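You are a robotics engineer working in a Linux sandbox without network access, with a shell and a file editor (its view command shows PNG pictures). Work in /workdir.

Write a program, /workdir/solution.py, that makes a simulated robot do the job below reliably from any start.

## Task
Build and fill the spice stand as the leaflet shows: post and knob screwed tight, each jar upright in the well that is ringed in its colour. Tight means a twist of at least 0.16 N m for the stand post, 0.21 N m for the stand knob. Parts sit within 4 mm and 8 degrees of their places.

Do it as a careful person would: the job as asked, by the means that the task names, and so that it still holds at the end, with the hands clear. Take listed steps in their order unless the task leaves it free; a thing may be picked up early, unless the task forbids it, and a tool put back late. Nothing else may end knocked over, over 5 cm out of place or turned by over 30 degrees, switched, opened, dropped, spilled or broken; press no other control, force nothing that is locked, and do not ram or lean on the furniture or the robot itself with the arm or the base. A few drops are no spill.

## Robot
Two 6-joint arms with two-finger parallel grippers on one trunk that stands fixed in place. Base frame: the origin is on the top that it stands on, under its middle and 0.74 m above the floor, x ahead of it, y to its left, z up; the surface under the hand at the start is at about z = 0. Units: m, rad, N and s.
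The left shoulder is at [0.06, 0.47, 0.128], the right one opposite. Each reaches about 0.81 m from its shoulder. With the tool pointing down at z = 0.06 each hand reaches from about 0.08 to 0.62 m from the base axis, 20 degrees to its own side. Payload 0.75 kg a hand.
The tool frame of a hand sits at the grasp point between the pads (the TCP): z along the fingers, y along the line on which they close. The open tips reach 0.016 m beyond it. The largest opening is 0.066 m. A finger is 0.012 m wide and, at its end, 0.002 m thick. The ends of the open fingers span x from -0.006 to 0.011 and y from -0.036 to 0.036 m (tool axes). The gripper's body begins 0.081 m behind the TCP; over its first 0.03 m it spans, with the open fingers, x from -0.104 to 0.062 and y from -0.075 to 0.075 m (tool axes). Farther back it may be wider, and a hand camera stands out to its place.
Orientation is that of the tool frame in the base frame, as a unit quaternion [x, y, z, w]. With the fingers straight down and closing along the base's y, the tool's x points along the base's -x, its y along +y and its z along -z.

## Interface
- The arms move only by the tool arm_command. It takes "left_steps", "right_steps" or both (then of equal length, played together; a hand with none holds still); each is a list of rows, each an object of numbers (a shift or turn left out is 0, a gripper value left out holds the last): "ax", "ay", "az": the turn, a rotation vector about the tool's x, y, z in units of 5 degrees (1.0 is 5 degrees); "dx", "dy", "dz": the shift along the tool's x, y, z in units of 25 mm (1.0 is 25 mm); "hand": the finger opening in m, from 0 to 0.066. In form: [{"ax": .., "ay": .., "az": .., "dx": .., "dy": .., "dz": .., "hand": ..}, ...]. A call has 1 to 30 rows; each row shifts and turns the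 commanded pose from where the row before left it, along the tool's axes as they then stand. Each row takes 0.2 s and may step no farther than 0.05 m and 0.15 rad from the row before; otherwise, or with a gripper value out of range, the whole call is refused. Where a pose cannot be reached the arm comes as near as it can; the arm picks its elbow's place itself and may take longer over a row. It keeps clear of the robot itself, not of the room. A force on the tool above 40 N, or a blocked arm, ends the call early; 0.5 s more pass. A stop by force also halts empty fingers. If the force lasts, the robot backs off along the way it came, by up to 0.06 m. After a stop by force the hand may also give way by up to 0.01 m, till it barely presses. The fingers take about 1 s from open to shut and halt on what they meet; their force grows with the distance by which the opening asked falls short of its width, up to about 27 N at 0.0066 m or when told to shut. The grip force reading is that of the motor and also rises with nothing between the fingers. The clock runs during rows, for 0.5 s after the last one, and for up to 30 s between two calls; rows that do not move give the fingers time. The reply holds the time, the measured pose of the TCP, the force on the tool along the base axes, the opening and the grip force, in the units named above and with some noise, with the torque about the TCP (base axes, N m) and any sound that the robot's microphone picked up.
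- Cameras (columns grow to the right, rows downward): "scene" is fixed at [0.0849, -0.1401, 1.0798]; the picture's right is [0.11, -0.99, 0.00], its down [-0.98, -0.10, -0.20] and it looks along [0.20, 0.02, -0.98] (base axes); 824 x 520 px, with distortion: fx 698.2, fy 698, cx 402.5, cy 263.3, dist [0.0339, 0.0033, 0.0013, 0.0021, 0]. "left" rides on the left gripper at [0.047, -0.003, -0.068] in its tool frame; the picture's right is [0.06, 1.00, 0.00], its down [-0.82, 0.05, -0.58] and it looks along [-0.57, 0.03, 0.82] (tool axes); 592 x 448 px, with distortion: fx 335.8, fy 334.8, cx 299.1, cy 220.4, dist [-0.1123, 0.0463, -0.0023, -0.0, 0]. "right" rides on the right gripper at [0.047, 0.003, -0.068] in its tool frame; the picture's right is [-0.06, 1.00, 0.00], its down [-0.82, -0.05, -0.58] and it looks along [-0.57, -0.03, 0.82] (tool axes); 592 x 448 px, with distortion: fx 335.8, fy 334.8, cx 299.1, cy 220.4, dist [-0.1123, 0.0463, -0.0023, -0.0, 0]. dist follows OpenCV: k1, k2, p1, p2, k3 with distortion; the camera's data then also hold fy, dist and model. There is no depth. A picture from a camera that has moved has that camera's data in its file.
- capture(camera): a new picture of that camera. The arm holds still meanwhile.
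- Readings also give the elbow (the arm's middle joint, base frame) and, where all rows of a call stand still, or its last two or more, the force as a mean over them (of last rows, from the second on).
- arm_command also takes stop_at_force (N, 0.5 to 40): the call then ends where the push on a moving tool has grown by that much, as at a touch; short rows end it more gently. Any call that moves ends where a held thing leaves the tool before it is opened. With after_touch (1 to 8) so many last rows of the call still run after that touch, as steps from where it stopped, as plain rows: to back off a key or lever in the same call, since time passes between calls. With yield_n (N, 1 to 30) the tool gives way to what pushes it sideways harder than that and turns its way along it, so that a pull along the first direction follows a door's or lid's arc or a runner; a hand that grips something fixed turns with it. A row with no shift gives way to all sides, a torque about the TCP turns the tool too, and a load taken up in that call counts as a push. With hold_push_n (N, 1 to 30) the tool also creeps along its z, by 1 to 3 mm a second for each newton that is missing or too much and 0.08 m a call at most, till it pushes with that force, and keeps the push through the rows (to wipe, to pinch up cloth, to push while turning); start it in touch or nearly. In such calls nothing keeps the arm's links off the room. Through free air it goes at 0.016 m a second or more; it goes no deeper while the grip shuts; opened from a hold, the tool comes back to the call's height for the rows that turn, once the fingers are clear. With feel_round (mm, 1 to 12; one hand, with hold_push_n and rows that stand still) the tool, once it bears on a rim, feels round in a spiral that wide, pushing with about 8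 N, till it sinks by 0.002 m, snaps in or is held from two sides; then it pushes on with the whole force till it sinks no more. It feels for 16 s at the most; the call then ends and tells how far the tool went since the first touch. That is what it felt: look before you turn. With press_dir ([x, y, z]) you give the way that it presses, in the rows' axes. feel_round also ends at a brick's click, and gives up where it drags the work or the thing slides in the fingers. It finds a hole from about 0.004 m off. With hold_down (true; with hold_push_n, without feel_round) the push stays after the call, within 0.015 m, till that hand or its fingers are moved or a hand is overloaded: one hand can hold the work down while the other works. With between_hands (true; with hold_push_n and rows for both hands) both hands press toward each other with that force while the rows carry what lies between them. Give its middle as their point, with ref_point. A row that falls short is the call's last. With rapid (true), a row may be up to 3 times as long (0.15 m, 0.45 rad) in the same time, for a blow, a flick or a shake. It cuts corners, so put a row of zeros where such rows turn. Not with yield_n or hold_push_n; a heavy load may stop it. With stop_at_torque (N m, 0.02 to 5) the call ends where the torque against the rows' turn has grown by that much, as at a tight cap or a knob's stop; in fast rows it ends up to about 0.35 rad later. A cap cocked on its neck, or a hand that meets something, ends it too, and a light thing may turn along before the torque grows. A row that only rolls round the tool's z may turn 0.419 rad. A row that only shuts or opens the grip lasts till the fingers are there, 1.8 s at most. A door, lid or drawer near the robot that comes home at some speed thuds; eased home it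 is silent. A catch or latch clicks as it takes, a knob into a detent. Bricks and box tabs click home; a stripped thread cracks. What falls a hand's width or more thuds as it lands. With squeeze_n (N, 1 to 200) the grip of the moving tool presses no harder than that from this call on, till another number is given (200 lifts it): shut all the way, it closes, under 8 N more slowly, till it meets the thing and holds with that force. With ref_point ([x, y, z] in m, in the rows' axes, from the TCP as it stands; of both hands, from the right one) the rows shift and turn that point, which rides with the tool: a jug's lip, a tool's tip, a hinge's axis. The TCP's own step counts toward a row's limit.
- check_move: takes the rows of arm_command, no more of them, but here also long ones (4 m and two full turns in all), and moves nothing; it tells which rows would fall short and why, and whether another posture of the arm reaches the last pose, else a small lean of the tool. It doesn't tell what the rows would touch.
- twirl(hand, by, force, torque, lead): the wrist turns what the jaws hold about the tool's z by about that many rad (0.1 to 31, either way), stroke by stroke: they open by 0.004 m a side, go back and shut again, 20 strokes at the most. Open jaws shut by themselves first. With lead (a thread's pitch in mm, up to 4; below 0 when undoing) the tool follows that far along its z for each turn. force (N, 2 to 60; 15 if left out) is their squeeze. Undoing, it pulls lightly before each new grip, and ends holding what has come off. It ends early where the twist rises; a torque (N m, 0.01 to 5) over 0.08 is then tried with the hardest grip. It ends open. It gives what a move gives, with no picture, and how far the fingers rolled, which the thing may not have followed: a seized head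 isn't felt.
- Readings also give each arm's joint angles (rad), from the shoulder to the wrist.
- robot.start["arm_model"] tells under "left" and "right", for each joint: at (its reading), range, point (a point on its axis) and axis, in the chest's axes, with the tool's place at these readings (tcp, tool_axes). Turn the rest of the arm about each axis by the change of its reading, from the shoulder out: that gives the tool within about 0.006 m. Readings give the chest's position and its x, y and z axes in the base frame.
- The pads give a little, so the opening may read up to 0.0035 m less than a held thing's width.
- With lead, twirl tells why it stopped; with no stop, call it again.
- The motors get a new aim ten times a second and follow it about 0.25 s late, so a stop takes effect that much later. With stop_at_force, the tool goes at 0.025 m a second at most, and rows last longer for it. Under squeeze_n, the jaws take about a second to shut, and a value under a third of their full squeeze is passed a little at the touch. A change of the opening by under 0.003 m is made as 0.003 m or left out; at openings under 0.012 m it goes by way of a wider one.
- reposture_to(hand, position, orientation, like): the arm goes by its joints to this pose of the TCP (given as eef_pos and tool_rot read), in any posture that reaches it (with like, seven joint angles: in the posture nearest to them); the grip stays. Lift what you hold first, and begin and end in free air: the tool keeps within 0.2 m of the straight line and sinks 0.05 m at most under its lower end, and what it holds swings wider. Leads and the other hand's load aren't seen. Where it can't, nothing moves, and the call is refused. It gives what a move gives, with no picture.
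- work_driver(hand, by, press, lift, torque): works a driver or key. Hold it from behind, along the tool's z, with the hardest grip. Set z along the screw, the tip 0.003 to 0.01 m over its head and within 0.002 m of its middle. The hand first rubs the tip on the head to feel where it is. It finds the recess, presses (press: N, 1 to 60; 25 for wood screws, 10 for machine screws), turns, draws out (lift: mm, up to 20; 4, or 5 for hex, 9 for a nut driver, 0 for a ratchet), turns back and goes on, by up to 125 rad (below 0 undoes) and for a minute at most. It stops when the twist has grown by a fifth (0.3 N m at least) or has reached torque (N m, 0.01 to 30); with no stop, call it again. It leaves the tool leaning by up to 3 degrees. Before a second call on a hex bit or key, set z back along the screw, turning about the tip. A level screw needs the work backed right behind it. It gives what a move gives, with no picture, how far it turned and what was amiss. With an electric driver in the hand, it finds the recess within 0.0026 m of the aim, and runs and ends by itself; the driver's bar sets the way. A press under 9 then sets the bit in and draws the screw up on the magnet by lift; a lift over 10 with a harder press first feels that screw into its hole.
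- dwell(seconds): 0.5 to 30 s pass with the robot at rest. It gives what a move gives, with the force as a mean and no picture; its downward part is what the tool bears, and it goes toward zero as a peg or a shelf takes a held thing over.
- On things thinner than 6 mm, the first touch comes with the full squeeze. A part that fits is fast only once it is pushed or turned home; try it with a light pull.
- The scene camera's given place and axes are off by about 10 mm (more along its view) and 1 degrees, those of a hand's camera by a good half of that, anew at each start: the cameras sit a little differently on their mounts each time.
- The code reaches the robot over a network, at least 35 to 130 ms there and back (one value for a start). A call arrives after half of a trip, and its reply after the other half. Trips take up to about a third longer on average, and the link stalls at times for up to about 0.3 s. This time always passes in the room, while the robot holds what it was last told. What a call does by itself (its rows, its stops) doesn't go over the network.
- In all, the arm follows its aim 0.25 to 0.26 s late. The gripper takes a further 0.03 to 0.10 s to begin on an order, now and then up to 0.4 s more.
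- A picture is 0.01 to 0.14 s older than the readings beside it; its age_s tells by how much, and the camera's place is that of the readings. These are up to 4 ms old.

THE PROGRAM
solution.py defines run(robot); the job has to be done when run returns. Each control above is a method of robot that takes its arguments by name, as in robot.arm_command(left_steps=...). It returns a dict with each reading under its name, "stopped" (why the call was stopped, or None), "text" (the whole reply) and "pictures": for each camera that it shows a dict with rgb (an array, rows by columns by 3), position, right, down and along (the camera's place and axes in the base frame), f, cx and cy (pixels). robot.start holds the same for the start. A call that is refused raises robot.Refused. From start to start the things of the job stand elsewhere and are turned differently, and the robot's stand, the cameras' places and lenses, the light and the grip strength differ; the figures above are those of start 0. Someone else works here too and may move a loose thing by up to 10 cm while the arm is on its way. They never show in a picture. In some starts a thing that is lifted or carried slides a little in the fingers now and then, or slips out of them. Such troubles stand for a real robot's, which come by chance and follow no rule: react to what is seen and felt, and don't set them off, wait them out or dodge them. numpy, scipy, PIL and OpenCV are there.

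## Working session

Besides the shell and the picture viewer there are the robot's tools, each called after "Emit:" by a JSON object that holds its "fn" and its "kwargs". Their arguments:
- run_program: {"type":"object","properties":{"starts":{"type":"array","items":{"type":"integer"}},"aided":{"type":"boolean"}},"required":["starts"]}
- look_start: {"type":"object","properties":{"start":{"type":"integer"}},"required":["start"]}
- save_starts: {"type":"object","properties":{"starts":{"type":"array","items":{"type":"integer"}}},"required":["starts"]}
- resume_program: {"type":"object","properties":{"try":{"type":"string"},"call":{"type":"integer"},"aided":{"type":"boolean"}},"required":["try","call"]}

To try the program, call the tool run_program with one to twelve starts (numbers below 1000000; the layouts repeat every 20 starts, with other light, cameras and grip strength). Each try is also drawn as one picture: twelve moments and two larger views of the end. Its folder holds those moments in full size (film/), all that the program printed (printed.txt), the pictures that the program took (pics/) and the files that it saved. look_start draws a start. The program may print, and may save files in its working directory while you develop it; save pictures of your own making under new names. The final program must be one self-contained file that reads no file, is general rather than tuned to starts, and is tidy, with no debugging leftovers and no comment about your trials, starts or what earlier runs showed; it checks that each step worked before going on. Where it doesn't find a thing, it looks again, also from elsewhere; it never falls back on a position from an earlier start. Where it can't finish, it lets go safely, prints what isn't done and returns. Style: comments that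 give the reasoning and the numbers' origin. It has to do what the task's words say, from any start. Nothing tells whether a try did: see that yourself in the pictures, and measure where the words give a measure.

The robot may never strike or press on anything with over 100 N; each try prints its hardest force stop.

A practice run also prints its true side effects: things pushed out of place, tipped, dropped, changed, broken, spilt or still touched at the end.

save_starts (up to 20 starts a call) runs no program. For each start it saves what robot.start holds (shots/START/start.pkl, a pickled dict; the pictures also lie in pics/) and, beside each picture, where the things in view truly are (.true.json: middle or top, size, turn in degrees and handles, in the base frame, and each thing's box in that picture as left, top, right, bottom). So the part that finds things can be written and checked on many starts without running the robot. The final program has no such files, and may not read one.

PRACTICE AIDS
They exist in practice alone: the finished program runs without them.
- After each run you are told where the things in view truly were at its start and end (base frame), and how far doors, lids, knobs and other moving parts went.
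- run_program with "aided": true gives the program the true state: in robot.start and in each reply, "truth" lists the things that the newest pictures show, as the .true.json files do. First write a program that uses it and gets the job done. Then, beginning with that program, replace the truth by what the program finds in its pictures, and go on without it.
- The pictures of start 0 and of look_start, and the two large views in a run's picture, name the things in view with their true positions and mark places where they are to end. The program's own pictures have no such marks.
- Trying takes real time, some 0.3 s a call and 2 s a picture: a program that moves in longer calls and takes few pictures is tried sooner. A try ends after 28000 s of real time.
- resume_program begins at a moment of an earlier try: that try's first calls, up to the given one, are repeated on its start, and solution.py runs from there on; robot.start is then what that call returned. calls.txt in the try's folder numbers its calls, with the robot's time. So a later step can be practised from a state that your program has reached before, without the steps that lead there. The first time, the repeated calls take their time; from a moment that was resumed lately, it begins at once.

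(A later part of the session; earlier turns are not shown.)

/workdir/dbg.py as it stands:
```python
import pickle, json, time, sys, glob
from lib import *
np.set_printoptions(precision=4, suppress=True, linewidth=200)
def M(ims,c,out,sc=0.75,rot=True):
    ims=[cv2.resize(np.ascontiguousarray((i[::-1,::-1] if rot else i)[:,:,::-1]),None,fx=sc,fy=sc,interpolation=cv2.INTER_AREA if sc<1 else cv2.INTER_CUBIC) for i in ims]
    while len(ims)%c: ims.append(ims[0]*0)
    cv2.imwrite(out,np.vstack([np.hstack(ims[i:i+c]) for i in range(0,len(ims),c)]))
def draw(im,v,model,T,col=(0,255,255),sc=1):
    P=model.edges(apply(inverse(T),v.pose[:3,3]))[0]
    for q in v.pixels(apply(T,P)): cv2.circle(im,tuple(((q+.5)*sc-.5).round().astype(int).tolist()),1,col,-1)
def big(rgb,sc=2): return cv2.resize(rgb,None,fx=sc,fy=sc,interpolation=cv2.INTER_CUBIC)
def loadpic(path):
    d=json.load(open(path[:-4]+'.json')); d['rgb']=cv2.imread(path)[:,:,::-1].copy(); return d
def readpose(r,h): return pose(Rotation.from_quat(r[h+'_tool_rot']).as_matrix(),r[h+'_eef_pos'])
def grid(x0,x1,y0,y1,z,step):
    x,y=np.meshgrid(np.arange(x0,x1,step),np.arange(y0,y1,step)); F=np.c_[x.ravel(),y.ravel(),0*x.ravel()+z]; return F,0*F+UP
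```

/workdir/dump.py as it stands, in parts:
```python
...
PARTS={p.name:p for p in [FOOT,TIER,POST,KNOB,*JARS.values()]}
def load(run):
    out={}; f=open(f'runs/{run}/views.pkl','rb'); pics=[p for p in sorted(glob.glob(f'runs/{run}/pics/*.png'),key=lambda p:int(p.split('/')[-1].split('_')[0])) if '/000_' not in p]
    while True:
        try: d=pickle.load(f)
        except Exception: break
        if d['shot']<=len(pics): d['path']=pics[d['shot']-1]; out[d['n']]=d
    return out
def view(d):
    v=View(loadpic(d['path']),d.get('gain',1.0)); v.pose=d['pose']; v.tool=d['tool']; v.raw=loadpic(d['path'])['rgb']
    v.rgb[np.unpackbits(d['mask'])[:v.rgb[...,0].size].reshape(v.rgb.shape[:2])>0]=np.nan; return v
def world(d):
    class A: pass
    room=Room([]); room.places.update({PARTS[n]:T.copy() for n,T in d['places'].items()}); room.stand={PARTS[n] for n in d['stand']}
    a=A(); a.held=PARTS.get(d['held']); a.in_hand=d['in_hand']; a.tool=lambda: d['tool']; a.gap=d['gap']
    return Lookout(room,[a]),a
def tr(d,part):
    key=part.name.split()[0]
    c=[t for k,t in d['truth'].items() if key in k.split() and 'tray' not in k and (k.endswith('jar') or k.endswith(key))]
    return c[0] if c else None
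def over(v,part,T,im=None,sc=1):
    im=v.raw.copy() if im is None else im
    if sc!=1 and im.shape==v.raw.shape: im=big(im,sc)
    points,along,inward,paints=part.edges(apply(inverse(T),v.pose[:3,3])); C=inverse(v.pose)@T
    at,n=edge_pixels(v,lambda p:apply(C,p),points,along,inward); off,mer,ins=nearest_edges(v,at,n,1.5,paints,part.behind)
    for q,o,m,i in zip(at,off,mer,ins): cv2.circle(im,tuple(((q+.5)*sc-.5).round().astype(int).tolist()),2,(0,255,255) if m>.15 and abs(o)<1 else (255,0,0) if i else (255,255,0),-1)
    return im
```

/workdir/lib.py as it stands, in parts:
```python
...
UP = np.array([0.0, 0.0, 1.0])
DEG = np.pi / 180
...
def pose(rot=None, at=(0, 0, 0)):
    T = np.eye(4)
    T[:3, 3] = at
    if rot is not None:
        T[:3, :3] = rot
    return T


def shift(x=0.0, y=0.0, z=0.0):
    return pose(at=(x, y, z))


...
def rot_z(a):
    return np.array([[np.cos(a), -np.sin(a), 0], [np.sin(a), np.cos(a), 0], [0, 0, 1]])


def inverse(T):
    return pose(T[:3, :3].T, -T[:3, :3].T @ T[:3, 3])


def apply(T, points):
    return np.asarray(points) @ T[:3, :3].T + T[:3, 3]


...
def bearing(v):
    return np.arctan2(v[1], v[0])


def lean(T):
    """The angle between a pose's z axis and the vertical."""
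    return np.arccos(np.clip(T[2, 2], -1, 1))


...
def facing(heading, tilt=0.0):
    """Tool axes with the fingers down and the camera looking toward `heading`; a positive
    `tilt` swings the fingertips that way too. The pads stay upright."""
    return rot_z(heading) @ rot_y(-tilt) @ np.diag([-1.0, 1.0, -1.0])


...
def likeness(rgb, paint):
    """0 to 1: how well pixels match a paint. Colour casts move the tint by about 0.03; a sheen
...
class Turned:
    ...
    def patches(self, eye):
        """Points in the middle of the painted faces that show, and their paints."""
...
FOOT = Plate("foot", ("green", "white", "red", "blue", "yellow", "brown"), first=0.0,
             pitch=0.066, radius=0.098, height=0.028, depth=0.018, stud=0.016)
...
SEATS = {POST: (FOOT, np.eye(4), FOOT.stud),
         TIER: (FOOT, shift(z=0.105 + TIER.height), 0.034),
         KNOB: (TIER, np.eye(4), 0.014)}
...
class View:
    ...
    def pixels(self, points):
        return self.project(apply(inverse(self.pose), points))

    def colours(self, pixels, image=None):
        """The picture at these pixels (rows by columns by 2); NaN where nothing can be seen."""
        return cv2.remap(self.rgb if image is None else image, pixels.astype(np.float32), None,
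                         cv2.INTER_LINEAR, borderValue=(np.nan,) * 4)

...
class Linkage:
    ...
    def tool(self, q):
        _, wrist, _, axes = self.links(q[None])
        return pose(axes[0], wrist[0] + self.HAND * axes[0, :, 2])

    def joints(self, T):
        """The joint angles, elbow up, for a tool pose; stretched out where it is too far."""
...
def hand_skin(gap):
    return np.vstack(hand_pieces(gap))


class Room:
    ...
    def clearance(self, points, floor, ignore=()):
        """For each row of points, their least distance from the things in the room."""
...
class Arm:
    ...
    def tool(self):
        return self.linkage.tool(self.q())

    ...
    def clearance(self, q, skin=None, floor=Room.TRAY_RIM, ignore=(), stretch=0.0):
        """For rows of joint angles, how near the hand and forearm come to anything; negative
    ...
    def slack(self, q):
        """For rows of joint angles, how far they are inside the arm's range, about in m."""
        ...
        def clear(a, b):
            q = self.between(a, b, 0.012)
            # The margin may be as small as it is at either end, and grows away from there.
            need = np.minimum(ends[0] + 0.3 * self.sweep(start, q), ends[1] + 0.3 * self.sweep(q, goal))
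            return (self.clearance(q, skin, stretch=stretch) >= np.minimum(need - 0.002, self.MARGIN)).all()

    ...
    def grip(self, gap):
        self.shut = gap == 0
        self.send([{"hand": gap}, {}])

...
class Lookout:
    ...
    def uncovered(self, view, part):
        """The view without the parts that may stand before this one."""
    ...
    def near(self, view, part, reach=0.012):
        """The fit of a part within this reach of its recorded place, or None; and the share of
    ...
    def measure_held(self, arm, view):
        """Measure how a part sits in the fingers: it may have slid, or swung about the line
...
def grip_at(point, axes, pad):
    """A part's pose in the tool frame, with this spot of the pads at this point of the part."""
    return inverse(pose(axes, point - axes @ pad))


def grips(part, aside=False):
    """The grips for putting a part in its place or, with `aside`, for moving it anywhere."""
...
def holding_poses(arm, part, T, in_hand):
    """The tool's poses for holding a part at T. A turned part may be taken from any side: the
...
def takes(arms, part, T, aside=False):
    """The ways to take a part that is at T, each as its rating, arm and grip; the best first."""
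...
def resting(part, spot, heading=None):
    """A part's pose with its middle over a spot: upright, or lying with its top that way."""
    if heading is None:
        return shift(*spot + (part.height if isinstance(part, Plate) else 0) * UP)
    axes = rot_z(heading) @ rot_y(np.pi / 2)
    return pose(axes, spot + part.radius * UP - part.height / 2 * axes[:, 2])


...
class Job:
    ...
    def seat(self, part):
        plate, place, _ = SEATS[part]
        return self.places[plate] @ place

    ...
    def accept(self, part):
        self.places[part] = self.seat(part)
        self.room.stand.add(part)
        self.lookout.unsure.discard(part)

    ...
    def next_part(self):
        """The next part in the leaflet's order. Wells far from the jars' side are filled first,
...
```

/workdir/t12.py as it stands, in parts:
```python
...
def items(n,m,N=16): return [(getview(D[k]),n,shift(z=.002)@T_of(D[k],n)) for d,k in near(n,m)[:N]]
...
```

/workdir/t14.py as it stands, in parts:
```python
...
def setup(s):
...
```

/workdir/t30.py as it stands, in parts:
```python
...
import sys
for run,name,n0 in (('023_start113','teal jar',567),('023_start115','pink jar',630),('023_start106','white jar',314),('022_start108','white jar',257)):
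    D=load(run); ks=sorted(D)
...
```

View /workdir/v.png

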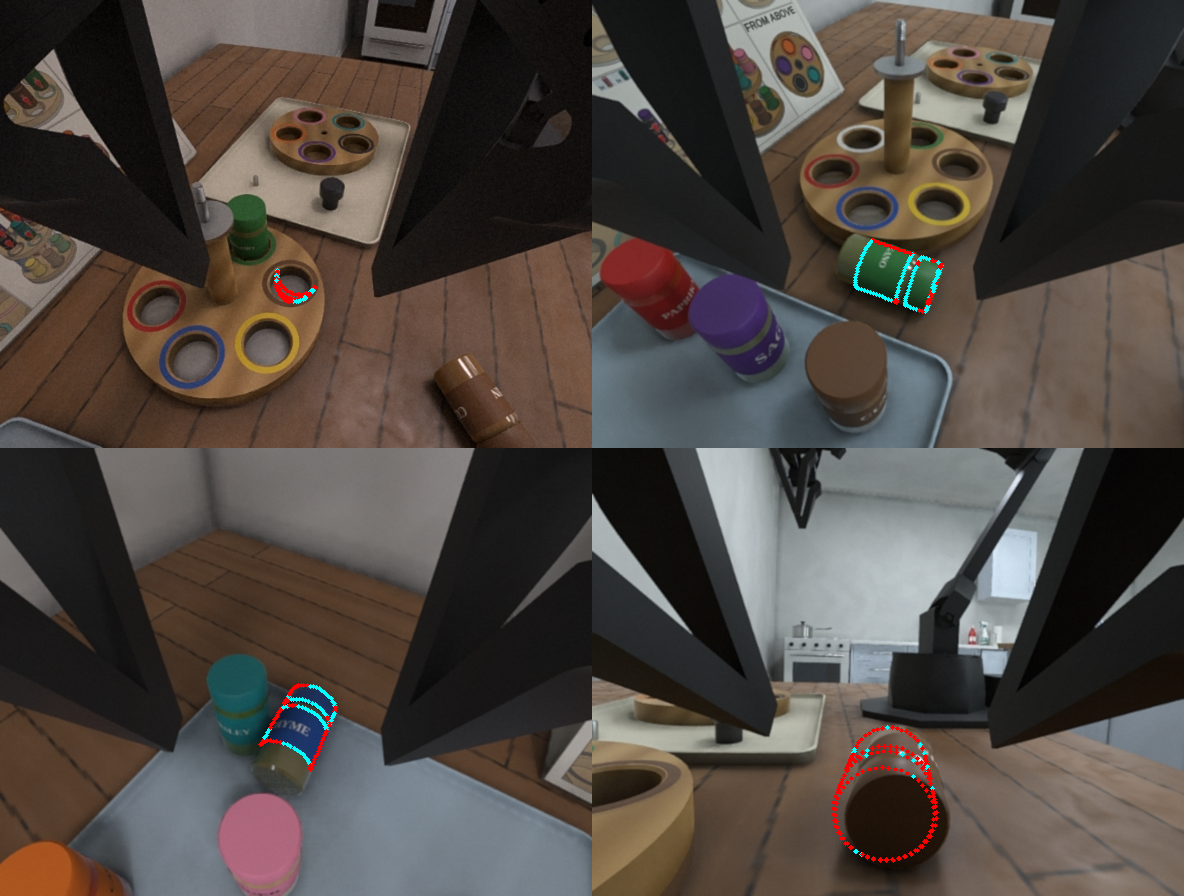

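```bash
cd /workdir && cat > t34.py <<'EOF'
from dump import *
from t14 import setup
def case(run,name,n0=10**9):
    D=load(run); n=[k for k in sorted(D) if k<=n0 and name in D[k]['places']][-1]; d=D[n]
    job=setup(0); job.places.clear(); job.places.update({PARTS[k]:T.copy() for k,T in d['places'].items()}); job.room.stand.update(PARTS[k] for k in d['stand'])
    return job,PARTS[name]
if __name__=='__main__':
  for run,name,n0 in (('024_start106','brown jar',10**9),('024_start115','green jar',250),('024_start119','blue jar',548),('024_start115','brown jar',280)):
    job,p=case(run,name,n0); T=job.places[p]; job.room.hands.clear()
    W=takes(job.arms,p,T,True); print(run,name,apply(T,0.038*UP),T[:3,2],len(W),[(round(w.rating*1000),w.arm.side[0],round(-np.degrees(np.arctan2(w.grip.in_hand[0,2],-w.grip.in_hand[2,2])))) for w in W[:10]])
    if not W:
        out=[]
        for a in job.arms:
            for g in grips(p,True):
                for t in holding_poses(a,p,T,g.in_hand):
                    if t[2,2]<-0.25 and abs(t[2,1])<0.6:
                        q=a.linkage.joints(t); out.append((round(float(a.clearance(q,hand_skin(g.narrow),0.004,[p],1)[0])*1000),round(float(a.slack(q)[0])*1000),a.side[0],round(-np.degrees(np.arctan2(g.in_hand[0,2],-g.in_hand[2,2]))),round(t[2,1],2),round(float(inverse(g.in_hand)[2,3])*1000)))
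        print('   ',sorted([o for o in out if o[1]>-4],reverse=True)[:8]); print('   ',sorted(out,key=lambda o:-min(o[0],o[1]))[:4])
EOF
python3 t34.py; grep -E 'brown|Trouble' runs/024_start106/log.txt | sed -n '/FALLEN/,$p' | cut -c1-110 | head -24
```

```text
024_start106 brown jar [ 0.275  -0.1398  0.0276] [-0.3189  0.3916  0.8631] 0 []
    [(3, 62, 'r', -50, np.float64(0.17), 59), (3, 56, 'r', -40, np.float64(0.15), 60), (3, 46, 'r', 30, np.float64(-0.15), 64), (2, 55, 'r', 40, np.float64(-0.13), 64), (2, 39, 'r', -20, np.float64(0.12), 62), (2, 36, 'r', 20, np.float64(-0.17), 65), (1, 71, 'r', 60, np.float64(-0.08), 63), (1, 56, 'r', 60, np.float64(-0.2), 63)]
    [(3, 62, 'r', -50, np.float64(0.17), 59), (3, 56, 'r', -40, np.float64(0.15), 60), (3, 46, 'r', 30, np.float64(-0.15), 64), (2, 39, 'r', -20, np.float64(0.12), 62)]
024_start115 green jar [0.2787 0.0038 0.0193] [-0.9943 -0.0999 -0.0375] 0 []
    [(1, 48, 'l', -100, np.float64(-0.26), 52), (1, 36, 'l', -90, np.float64(-0.26), 53), (1, 34, 'l', 90, np.float64(0.26), 59), (1, 20, 'r', -90, np.float64(-0.26), 53), (1, 18, 'r', 90, np.float64(0.26), 59), (1, 11, 'r', -100, np.float64(-0.26), 52), (0, 61, 'l', -110, np.float64(-0.26), 50), (0, 58, 'l', 110, np.float64(0.26), 56)]
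    [(1, 48, 'l', -100, np.float64(-0.26), 52), (1, 36, 'l', -90, np.float64(-0.26), 53), (1, 34, 'l', 90, np.float64(0.26), 59), (1, 11, 'r', -100, np.float64(-0.26), 52)]
024_start119 blue jar [0.3927 0.3759 0.0263] [ 0.9633  0.2685 -0.0062] 0 []
    [(1, 125, 'l', -80, np.float64(-0.5), 54), (1, 101, 'l', -70, np.float64(-0.5), 56), (1, 72, 'l', -60, np.float64(-0.5), 57), (0, 127, 'l', 80, np.float64(0.5), 60), (0, 126, 'l', 90, np.float64(0.5), 59), (-1, 123, 'l', -90, np.float64(-0.5), 53), (-1, 74, 'l', -60, np.float64(-0.26), 57), (-1, 69, 'l', -50, np.float64(-0.26), 59)]
    [(1, 125, 'l', -80, np.float64(-0.5), 54), (1, 101, 'l', -70, np.float64(-0.5), 56), (1, 72, 'l', -60, np.float64(-0.5), 57), (0, 127, 'l', 80, np.float64(0.5), 60)]
024_start115 brown jar [ 0.1516 -0.1755  0.0237] [ 0.1521  0.9881 -0.0247] 70 [(11, 'r', 110), (11, 'r', 110), (10, 'r', 110), (10, 'r', 100), (10, 'r', 100), (10, 'r', 100), (10, 'r', 90), (9, 'r', 90), (9, 'r', 90), (8, 'r', 80)]
FALLEN [('brown', [0.087, -0.096, 0.02], 90)]
      plan brown jar 9 [ 0.275 -0.145  0.01 ] 0 (15, 'right', 'tilt10')
[305 t572 cpu67] pick right brown jar tilt10
      309 near brown jar shown 1.00 NONE
Trouble: not where expected: brown jar
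[311 t582 cpu68] install brown jar
[311 t582 cpu68] inspect brown jar
      313 near brown jar shown 1.00 NONE
      315 near brown jar shown 1.00 NONE
      318 near brown jar shown 1.00 105 0.67 err [184 -37  21] tilt 30.6/90
      plan brown jar 9 [ 0.275 -0.145  0.01 ] 0 (12, 'right', 'tilt-0')
[319 t604 cpu69] pick right brown jar tilt-0
      323 near brown jar shown 1.00 NONE
Trouble: not where expected: brown jar
[326 t620 cpu72] inspect brown jar
      328 near brown jar shown 1.00 NONE
      330 near brown jar shown 1.00 NONE
      333 near brown jar shown 1.00 107 0.69 err [188 -45   6] tilt 30.9/90
      361 near brown jar shown 0.00 NONE
[448 t817 cpu81] install brown jar
      plan brown jar 0 [ 0.276 -0.145  0.01 ] 0 None
[448 t817 cpu81] relay brown jar  
[448 t817 cpu82] relay brown jar  
Trouble: there is no way to bring the brown jar to its place
```

```bash
cd /workdir && cat > t35.py <<'EOF'
from dump import *
import lib
def own(view,part,T):
    eye = apply(inverse(T), view.pose[:3, 3]); points, paints = part.patches(eye)
    if len(points)<3: return None
    rgb = view.colours(view.pixels(apply(T, points))[None])[0]; seen = np.isfinite(rgb[:, 0])
    return likeness(rgb[seen], paints[seen]).mean() if seen.sum()>2 else None
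S=collections.defaultdict(list)
for run in sorted(glob.glob('runs/02[34]_*')):
    D=load(run[5:])
    for d in list(D.values())[::3]:
        if d['n']<60: continue
        v=None
        for name,T in d['places'].items():
            p=PARTS[name]; t=tr(d,p)
            if isinstance(p,Plate) or not t: continue
            c=apply(T,p.height/2*UP); dist=np.linalg.norm(c-d['pose'][:3,3]); good=np.linalg.norm(c-t['centre'])<0.02
            if dist>0.36 or (good and name not in('brown jar','white jar','black jar','knob','post','red jar') and not lean(T)): continue
            if v is None: v=view(d); L,a=world(d)
            f,sh=L.near(v,p,0.008)
            if f and sh>0.35:
                good=np.linalg.norm(apply(f.pose,p.height/2*UP)-t['centre'])<0.02
                S[(name if not lean(T) or not good else 'lying',good,dist>0.15)].append((own(L.uncovered(v,p),p,f.pose),f.share,f.hits))
for k in sorted(S):
    a=np.array(S[k],float); print(*k,len(a),'own',np.percentile(a[:,0],[0,5,25,50,100]).round(2),'share',np.percentile(a[:,1],[0,5,50,100]).round(2))
EOF
time python3 t35.py
```

```text
black jar True False 15 own [0.46 0.46 0.59 0.81 0.92] share [0.67 0.67 0.84 0.93]
black jar True True 92 own [0.38 0.68 0.81 0.87 0.97] share [0.6  0.69 0.88 0.97]
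brown jar False True 5 own [0.62 0.64 0.73 0.74 0.84] share [0.64 0.64 0.69 0.71]
brown jar True False 12 own [0.54 0.63 0.75 0.88 0.96] share [0.67 0.69 0.87 0.95]
brown jar True True 70 own [0.47 0.49 0.66 0.78 0.95] share [0.63 0.67 0.82 0.95]
knob True False 63 own [0.62 0.74 0.79 0.82 0.99] share [0.62 0.75 0.88 0.97]
knob True True 56 own [0.55 0.6  0.78 0.82 0.97] share [0.73 0.74 0.82 0.98]
lying True False 9 own [0.4  0.49 0.69 0.79 0.89] share [0.66 0.71 0.91 0.98]
lying True True 45 own [0.41 0.45 0.65 0.78 0.96] share [0.61 0.64 0.85 0.97]
orange jar True True 2 own [0.87 0.87 0.87 0.87 0.88] share [0.87 0.87 0.88 0.88]
post True False 116 own [0.43 0.75 0.9  0.94 1.  ] share [0.68 0.71 0.8  0.96]
post True True 97 own [0.58 0.75 0.92 0.95 0.99] share [0.63 0.7  0.8  0.97]
red jar True False 27 own [0.28 0.36 0.55 0.62 0.91] share [0.68 0.7  0.79 0.92]
red jar True True 84 own [0.41 0.56 0.66 0.76 0.92] share [0.66 0.71 0.85 0.95]
white jar True False 16 own [0.86 0.87 0.89 0.91 0.98] share [0.73 0.76 0.9  0.96]
white jar True True 68 own [0.62 0.81 0.89 0.91 0.99] share [0.63 0.67 0.85 0.98]
real	1m42.933s
user	1m39.682s
sys	0m0.986s
```

```bash
cd /workdir && cat > t36.py <<'EOF'
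# feasibility of takes beside the stand
from t14 import *
rng=np.random.default_rng(1)
def feas(job,p,T,heights,tilts,offs,pads,roll,gap,need=0.003):
    best=(-1,)
    for a in job.arms:
        for h,t,o,pz in itertools.product(heights,tilts,offs,pads):
            ih=shift(y=o)@grip_at(h*UP,facing(0,t*DEG),(0.003,0,pz))
            tools=holding_poses(a,p,T,ih); tools=tools[(tools[:,2,2]<-0.25)&(abs(tools[:,2,1])<roll)]
            if len(tools):
                q=np.array([a.linkage.joints(x) for x in tools]); c=a.clearance(q,hand_skin(gap),0.001,[p],0.0)
                k=c.argmax()
                if c[k]>best[0]: best=(c[k],t,o,round(tools[k,2,1],1),h)
    return best
def shove(job,p,T):
    best=(-1,); c0=apply(T,p.height/2*UP); sk=hand_skin(0.0)
    for sign in (1,-1):
        d=sign*T[:3,2]
        if job.room.clearance(apply(shift(*0.05*d)@T,p.skin)[None],-1,[p])[0]<-0.001: continue
        for a in job.arms:
            for hd,tl in itertools.product(range(0,360,30),(-40,-20,0,20,40)):
                R=facing(hd*DEG,tl*DEG); P=[pose(R,c0+d*s-R@(0.004,0,0.012)) for s in (-0.053,-0.02,0.01)]
                q=np.array([a.linkage.joints(x) for x in P]); c=min(a.clearance(q,sk,0.001,[p]).min(),a.clearance(q[0],sk,0.001)[0]+0.004)
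                if c>best[0]: best=(c,hd,tl)
    return best
tl=[*range(-140,-59,20),*range(-20,121,20)]; R=[]
for k in range(36):
    s=int(rng.integers(20)); job=setup(s); P=job.places
    steps=int(rng.choice([1,2,3,4,5,6,9,10,11,12,13]))
    for i in range(steps): job.accept(job.next_part())
    p=job.next_part(); b=P[FOOT][:3,3]*(1,1,0)
    for i in range(2000):
        an=rng.uniform(20,220)*DEG; c=b+rng.uniform(0.117,0.15)*rot_z(an)[:,0]
        T=resting(p,c,an+np.pi/2+rng.normal()*0.5+np.pi*rng.integers(2))
        if -0.0005<job.room.clearance(apply(T,p.skin)[None],-1,[p])[0]<0.008: break
    P[p]=T; H=(0.056,0.038,0.022)
    A=feas(job,p,T,H,tl,[0],[0.008],0.3,0.06); B=feas(job,p,T,(0.066,0.038,0.012),tl,[-0.008,0.008],[0.011],0.3,0.06); B2=feas(job,p,T,(0.066,0.038,0.012),tl,[-0.008,0.008],[0.011],0.55,0.06)
    D=feas(job,p,T,(0.066,0.038,0.012),tl,[-0.013,0.013],[0.026],0.3,0.066); C=shove(job,p,T)
    R.append([x[0] for x in (A,B,B2,D,C)]); print(steps,(np.array(R[-1])*1000).round(),B2[1:],C[1:],flush=True)
print((np.array(R)>0.003).mean(axis=0),(np.array(R)>0.005).mean(axis=0))
EOF
time python3 t36.py
```

```text
6 [-7. -1.  3. 14.  9.] (80, 0.008, np.float64(-0.5), 0.066) (210, 20)
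11 [-4.  8.  8. 16.  5.] (-120, -0.008, np.float64(0.3), 0.012) (90, -40)
2 [-2.  5.  5. 17. 13.] (-60, -0.008, np.float64(0.0), 0.066) (180, -20)
1 [12. 15. 15. 30. -2.] (-100, -0.008, np.float64(0.0), 0.066) (60, 20)
5 [11. 13. 13. 20. 13.] (100, -0.008, np.float64(0.0), 0.066) (300, 40)
13 [-2.  7.  7. 15. 13.] (40, -0.008, np.float64(0.0), 0.066) (90, -40)
3 [-3.  3.  3. 14.  8.] (80, 0.008, np.float64(0.3), 0.038) (120, 20)
2 [-7.  1.  1. 14. 13.] (100, 0.008, np.float64(0.3), 0.012) (150, -20)
11 [-7.  2.  2. 12.  9.] (120, 0.008, np.float64(0.3), 0.012) (270, 40)
6 [ 3. 14. 14. 25. 13.] (60, -0.008, np.float64(-0.0), 0.066) (90, -20)
2 [-5.  5.  5. 15.  3.] (80, 0.008, np.float64(0.3), 0.066) (90, 20)
6 [-3.  8.  8. 16. 13.] (-140, 0.008, np.float64(-0.0), 0.012) (90, -20)
13 [ 5. 14. 14. 25. 13.] (60, 0.008, np.float64(0.0), 0.066) (270, -40)
12 [ 3.  8.  8. 19.  5.] (60, 0.008, np.float64(-0.3), 0.066) (30, -20)
3 [ 4. 11. 11. 17.  6.] (100, -0.008, np.float64(0.0), 0.066) (60, 20)
6 [-0.  5.  5. 17.  5.] (100, -0.008, np.float64(0.0), 0.066) (120, 20)
1 [12. 15. 15. 27.  2.] (-100, -0.008, np.float64(0.0), 0.038) (240, -20)
9 [-6.  2.  3. 11. 13.] (100, 0.008, np.float64(-0.5), 0.066) (270, -40)
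10 [-5. -3.  3.  0.  6.] (80, -0.008, np.float64(0.5), 0.066) (60, -20)
13 [-4.  5.  5. 12. 10.] (80, -0.008, np.float64(-0.3), 0.066) (90, -40)
11 [-5.  0.  3.  4.  5.] (-100, 0.008, np.float64(-0.5), 0.066) (240, 40)
12 [-7. -4.  3.  0.  5.] (80, -0.008, np.float64(0.5), 0.066) (120, -20)
13 [-5.  3.  3.  7. -5.] (-100, 0.008, np.float64(-0.5), 0.066) (300, 40)
9 [-7.  2.  2. 13.  5.] (-60, 0.008, np.float64(0.3), 0.066) (90, -40)
5 [-1.  7.  7. 17.  9.] (-60, 0.008, np.float64(-0.0), 0.066) (270, 20)
6 [-7.  1.  3. 13. 12.] (-120, 0.008, np.float64(-0.5), 0.012) (0, 20)
1 [-7.  3.  3. 14.  7.] (-100, 0.008, np.float64(0.3), 0.012) (30, 20)
4 [-4.  6.  6. 14. 13.] (-120, -0.008, np.float64(-0.0), 0.012) (90, -20)
11 [ 5. 15. 15. 21.  4.] (80, 0.008, np.float64(-0.0), 0.066) (90, -20)
13 [-1.  8.  8. 16.  5.] (-120, -0.008, np.float64(0.3), 0.012) (90, -40)
6 [ 2.  7.  7. 17. 11.] (-100, 0.008, np.float64(-0.0), 0.012) (30, 20)
5 [ 2.  7.  7. 17.  6.] (100, -0.008, np.float64(0.0), 0.066) (60, 20)
5 [ 0.  7.  7. 16. 11.] (80, -0.008, np.float64(-0.0), 0.066) (300, -20)
4 [-5. -1. -1.  4. -1.] (100, -0.008, np.float64(-0.0), 0.066) (300, -20)
2 [ 9. 15. 15. 28. 13.] (80, -0.008, np.float64(-0.0), 0.066) (270, 40)
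4 [-3.  5.  5. 14.  9.] (-100, -0.008, np.float64(-0.3), 0.012) (60, 20)
[0.2222 0.6667 0.8333 0.9444 0.8889] [0.1667 0.5278 0.5278 0.8889 0.6944]
real	0m53.394s
user	0m53.362s
sys	0m0.064s
```

```bash
cd /workdir && sed -n '/DROP red/,/DROP blue/p' runs/024_start119/log.txt | grep -E 'red|Trouble|sight|call|\] (pick|put|relay|lower|recover|free)' | grep -v plan | cut -c1-150 | head -56; echo; sed -n '/DROP orange/,/DROP black/p' runs/024_start113/log.txt | grep -E 'held|Trouble|sight|call|\] (pick|put|relay|lower|recover|free)' | grep -v plan | cut -c1-130 | head -40
```

```text
DROP red jar [0.411 0.141 0.059]
Trouble: dropped on purpose
[382 t631 cpu43] recover
[385 t635 cpu43] install red jar
[391 t652 cpu44] find red jar
      393 anywhere red jar 77 0.86 err [-6  4  4] tilt 90.8/90
[393 t657 cpu48] inspect red jar 
      395 near red jar shown 0.96 106 0.87 err [-6  4  2] tilt 89.8/90
      397 near red jar shown 0.72 70 0.78 err [-5  6  3] tilt 89.7/90
FALLEN [('red', [0.422, 0.085, 0.02], 90)]
[397 t666 cpu48] relay red jar  
[402 t679 cpu50] pick right red jar tilt-50
      407 near red jar shown 0.82 107 0.88 err [-6  1  1] tilt 90.2/90
      412 near red jar shown 0.83 77 0.66 err [-6  2  0] tilt 90.3/90
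      414 near red jar shown 0.81 71 0.62 err [-6  2  0] tilt 90.4/90
[416 t699 cpu50] put_aside right [ 0.2   -0.1    0.002]
      425 near red jar shown 0.99 123 0.77 err [-4  0  0] tilt 0.5/0
[425 t720 cpu52] install red jar
Trouble: the right arm found no clear way
[425 t720 cpu58] recover
[428 t730 cpu58] install red jar
[429 t735 cpu58] pick left red jar tilt20
      433 near red jar shown 0.98 127 0.76 err [-3  2  0] tilt 0.1/0
      436 near red jar shown 1.00 114 0.75 err [-4  2  0] tilt 0.2/0
      438 near red jar shown 1.00 117 0.77 err [-4  2  0] tilt 0.1/0
[440 t754 cpu59] lower left left 
    444 sight off [ 4.4 -3.8 46.2] 0.0 deg F [-5.7, 6.5, -1.4]
    452 sight off [-0.7 -0.6 23.5] 0.4 deg F [0.8, -1.1, 2.0]
    454 sight off [ 0.  -0.5 14.6] 0.4 deg F [5.2, -5.2, 3.0]
    call 455 arm_command t778 ["stopped in row 3 (left hand): the force on the tool changed by as much as was asked; the commanded pose now lies on th
    456 sight off [ 0.4 -0.1 14.4] 0.8 deg F [1.1, -0.8, 3.4]
    458 sight off [0.9 0.  3.6] 1.2 deg F [-1.0, 0.5, 3.6]
    460 sight off [ 1.9 -2.8 44. ] 2.1 deg F [0.4, 0.2, -4.4]
    464 sight off [ 0.6 -0.1 23.5] 1.1 deg F [0.9, -0.2, 1.2]
    466 sight off [ 1.4 -1.5 15.4] 1.9 deg F [5.3, -4.8, 3.2]
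    call 467 arm_command t792 ["stopped in row 3 (left hand): the force on the tool changed by as much as was asked; the commanded pose now lies on th
    468 sight off [ 1.5 -1.  15.5] 2.6 deg F [-1.0, 0.8, 2.5]
    470 sight off [ 3.3 -4.3 42.6] 3.0 deg F [-0.2, -0.8, -4.4]
    474 sight off [ 1.5  0.4 23.8] 1.2 deg F [-0.1, 0.5, 0.6]
    479 sight off [ 0.4  0.8 23.1] 1.2 deg F [0.6, -0.4, 0.8]
    481 sight off [ 1.3 -0.6 14.7] 1.6 deg F [4.1, -3.9, 2.7]
    call 482 arm_command t809 ["stopped in row 3 (left hand): the force on the tool changed by as much as was asked; the commanded pose now lies on th
    483 sight off [ 1.2 -0.5 14.9] 2.1 deg F [0.4, -0.8, 3.2]
    485 sight off [ 5.7 -1.8 17.7] 2.8 deg F [-7.1, 8.8, 7.8]
    487 sight off [ 8.5 -3.5 43.9] 3.3 deg F [1.1, -1.6, -3.7]
    494 sight off [ 0.6 -0.7 23.7] 1.3 deg F [1.2, -0.9, 0.6]
    496 sight off [ 1.4 -1.8 15.7] 1.4 deg F [4.4, -2.9, 2.9]
Trouble: the red jar doesn't go down into its place
[497 t827 cpu60] recover
[499 t829 cpu60] free_hand left
[499 t829 cpu60] put_aside left [ 0.199 -0.1   -0.   ]
      509 near red jar shown 0.78 91 0.73 err [-4  2  0] tilt 0.2/0
[509 t843 cpu62] pick left blue jar tilt10
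[519 t860 cpu63] lower left left 

Trouble: dropped on purpose
[871 t1434 cpu81] recover
[886 t1460 cpu82] pick left orange jar tilt40
[896 t1476 cpu83] lower left left 
      898 held [38.9 -1.4 51.2] [-0.637  0.018 -0.771] 111 0.95 gap 0.0389 err [3 7 0] tilt 0.6/1
    898 sight off [-3.6 -0.7 46.7] 0.6 deg F [-5.3, 8.7, -5.0]
      901 held [38.9 -1.3 51.2] [-0.637  0.017 -0.771] 114 0.97 gap 0.0389 err [4 7 0] tilt 0.7/1
    901 sight off [ 0.2 -0.1 17.7] 0.7 deg F [6.4, -11.2, 3.3]
      903 held [39.4 -1.1 50.7] [-0.647  0.013 -0.762] 107 0.92 gap 0.0389 err [4 7 0] tilt 0.7/1
    903 sight off [ 0.5 -0.5 14.1] 0.7 deg F [-4.8, 8.8, -1.5]
      905 held [39.4 -1.2 50.7] [-0.647  0.015 -0.762] 108 0.92 gap 0.0389 err [3 7 0] tilt 1.1/1
    905 sight off [-1.2 -2.4 31.5] 1.1 deg F [-4.7, 9.6, -4.7]
      907 held [39.5 -1.1 50.7] [-0.648  0.013 -0.762] 107 0.92 gap 0.0389 err [3 7 1] tilt 1.0/1
    907 sight off [-1.3 -0.9 16.6] 1.0 deg F [6.5, -11.0, 1.5]
      909 held [39.4 -1.1 50.7] [-0.647  0.013 -0.762] 108 0.93 gap 0.0389 err [4 8 1] tilt 0.8/1
    909 sight off [-0.7 -0.7 16.5] 0.8 deg F [6.2, -10.0, 0.5]
      911 held [40.5 -0.9 49.8] [-0.666  0.01  -0.746] 104 0.90 gap 0.0389 err [4 7 1] tilt 1.5/2
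    911 sight off [-2.4 -0.7 12.3] 1.5 deg F [-5.9, 9.5, -1.8]
      913 held [40.5 -0.9 49.8] [-0.666  0.009 -0.746] 104 0.90 gap 0.0389 err [4 7 0] tilt 1.6/2
    913 sight off [-4.5 -2.5 32. ] 1.6 deg F [-5.4, 10.1, -4.5]
      915 held [40.5 -0.8 49.8] [-0.666  0.008 -0.746] 106 0.92 gap 0.0389 err [3 7 0] tilt 0.8/1
    915 sight off [-1.3 -1.1 15.9] 0.8 deg F [6.7, -10.8, 1.4]
      918 held [40.5 -0.8 49.8] [-0.667  0.009 -0.745] 103 0.90 gap 0.0389 err [4 7 0] tilt 0.6/1
    918 sight off [-1.2 -0.4 21.5] 0.6 deg F [4.9, -10.0, 1.5]
      920 held [40.5 -0.8 49.8] [-0.667  0.007 -0.745] 104 0.90 gap 0.0389 err [4 7 0] tilt 0.5/1
    920 sight off [-1.8 -1.8 13. ] 0.5 deg F [-5.9, 10.9, -2.7]
      922 held [40.6 -0.7 49.7] [-0.667  0.007 -0.745] 105 0.91 gap 0.0389 err [4 7 0] tilt 0.9/1
    922 sight off [-2.  -2.8 31.9] 0.9 deg F [-5.1, 8.9, -4.2]
      925 held [40.6 -0.7 49.7] [-0.667  0.007 -0.745] 102 0.89 gap 0.0389 err [3 7 0] tilt 0.8/1
    925 sight off [-0.4  0.  17.2] 0.8 deg F [6.5, -10.6, 2.2]
      927 held [41.2 -0.6 49.2] [-0.678  0.005 -0.735] 100 0.86 gap 0.0389 err [3 7 0] tilt 0.8/1
    927 sight off [-1.6 -1.1 12.4] 0.8 deg F [-5.7, 10.4, -1.5]
Trouble: the orange jar doesn't go down into its place
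[928 t1519 cpu84] recover
[931 t1523 cpu84] free_hand left
[931 t1523 cpu84] put_aside left [0.318 0.35  0.004]
      934 held [41.3 -0.5 49.2] [-0.678  0.003 -0.735] 110 0.96 gap 0.0389 err [-1  6  1] tilt 0.6/1
[939 t1538 cpu84] pick left orange jar tilt40
[949 t1551 cpu84] lower left left 
      951 held [39.  -0.3 50.4] [-0.64  -0.001 -0.768] 109 0.94 gap 0.0389 err [4 7 0] tilt 0.7/1
```

```bash
cd /workdir && cat > t37.py <<'EOF'
from dump import *
run,name,a,b=sys.argv[1],sys.argv[2]+' jar',int(sys.argv[3]),int(sys.argv[4])
D=load(run); p=PARTS[name]; plate,place,_=SEATS[p]; ims=[]
ks=sorted(D)
for n,n2 in zip(ks,ks[1:]):
    if a<=n<=b and D[n]['held']==name:
        d=D[n]; t=tr(d,p); f=tr(d,plate); S=pose(rot_z(f['yaw']*DEG),f['centre'])@place
        v=view(d); L,arm=world(d); L.measure_held(arm,v); fit,sh=L.near(v,plate,0.008)
        H=v.tool@arm.in_hand; seat=fit.pose@place
        print(n,'true',((np.array(t['centre'])-S[:3,3])[:2]*1000).round(1),round(t['centre'][2]*1000),t['tilt'],'seen mid',((apply(H,0.038*UP)-seat[:3,3])*1000).round(1),'foot',((H[:3,3]-seat[:3,3])*1000).round(1),fit.hits,round(sh,2),'yaw',round(bearing(fit.pose[:,0])/DEG,1),f['yaw'])
        if len(ims)<4 and n>=int(sys.argv[5]): ims.append(over(v,plate,fit.pose,over(v,p,H)))
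M(ims,2,'v.png',1.0)
EOF
python3 t37.py 024_start113 orange 898 990 901; grep -E 'SEATED orange|pick .* orange' runs/024_start113/log.txt
```

```text
[855 t1405 cpu79] pick left orange jar tilt40
[886 t1460 cpu82] pick left orange jar tilt40
[939 t1538 cpu84] pick left orange jar tilt40
[992 t1615 cpu86] pick left orange jar tilt40
    SEATED orange jar ([0.398, -0.068, 0.176], 0) ([0.34, -0.068, 0.143], -89.0)Traceback (most recent call last):
  File "/workdir/t37.py", line 9, in <module>
    H=v.tool@arm.in_hand; seat=fit.pose@place
                               ^^^^^^^^
AttributeError: 'NoneType' object has no attribute 'pose'
```

View /workdir/v.png

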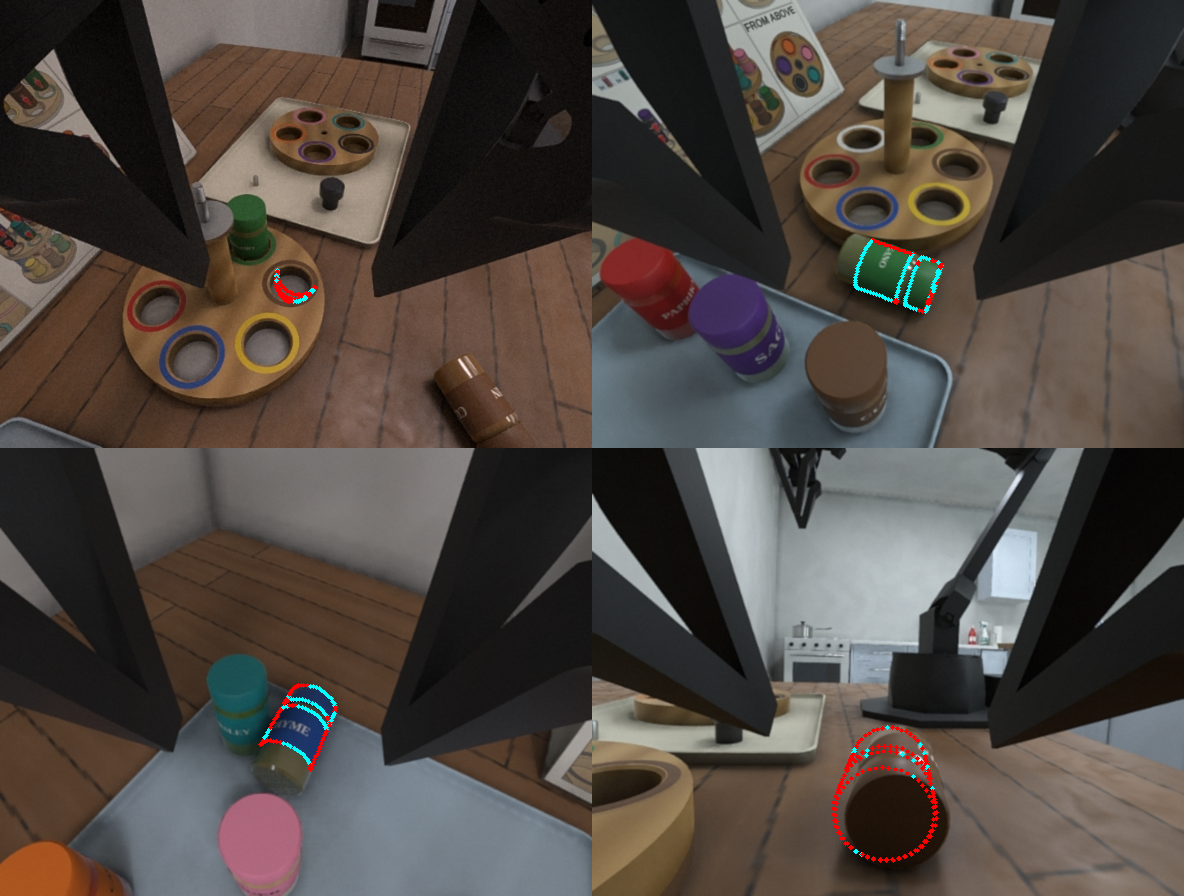

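```bash
cd /workdir && sed -n '/DROP orange/,/DROP black/p' runs/024_start113/log.txt | grep -E 'near tier' | cut -c1-100 | awk 'NR<8||NR%6==0'; sed -i 's/seat=fit.pose@place/fit=fit or Fit(L.places[plate]); seat=fit.pose@place/' t37.py; python3 t37.py 024_start113 orange 898 911 901; echo; grep -h -B2 'sight off' runs/02[234]*/log.txt | grep -E 'near (tier|foot)' | awk '{k=$3" "($6=="NONE"?"none":($6<30?"few":"ok")); c[k]++} END{for(k in c)print k,c[k]}'
```

```text
      879 near tier shown 0.57 107 0.91 err [8 4 0] tilt 0.1/0 yaw -87.0/-89.0
      898 near tier shown 0.03 NONE
      901 near tier shown 0.09 NONE
      903 near tier shown 0.10 NONE
      905 near tier shown 0.07 NONE
      907 near tier shown 0.10 NONE
      909 near tier shown 0.09 NONE
      920 near tier shown 0.10 NONE
      956 near tier shown 0.10 NONE
      970 near tier shown 0.10 NONE
      1011 near tier shown 0.09 NONE
      1025 near tier shown 0.12 30 0.97 err [4 4 0] tilt 0.2/0 yaw -86.9/-89.0
898 true [ 1. -2.] 224 1 seen mid [-3.2 -0.9 84.7] foot [-3.6 -0.7 46.7] 0 0.03 yaw -87.0 -89.0
901 true [ 4. -2.] 195 1 seen mid [ 0.3 -0.6 55.7] foot [ 0.2 -0.1 17.7] 0 0.09 yaw -87.0 -89.0
903 true [ 4. -2.] 191 1 seen mid [ 0.4 -1.  52.1] foot [ 0.5 -0.5 14.1] 0 0.09 yaw -87.0 -89.0
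905 true [ 3. -4.] 209 1 seen mid [-1.3 -3.1 69.5] foot [-1.2 -2.4 31.5] 0 0.07 yaw -87.0 -89.0
907 true [ 3. -3.] 193 1 seen mid [-1.2 -1.5 54.6] foot [-1.3 -0.9 16.6] 0 0.1 yaw -87.0 -89.0
909 true [ 3. -3.] 193 1 seen mid [-0.6 -1.2 54.5] foot [-0.7 -0.7 16.5] 0 0.09 yaw -87.0 -89.0
911 true [ 2. -3.] 189 2 seen mid [-1.9 -1.5 50.3] foot [-2.4 -0.7 12.3] 0 0.1 yaw -87.0 -89.0

foot ok 607
foot none 3
tier none 54
tier ok 277
tier few 33
foot few 20
```

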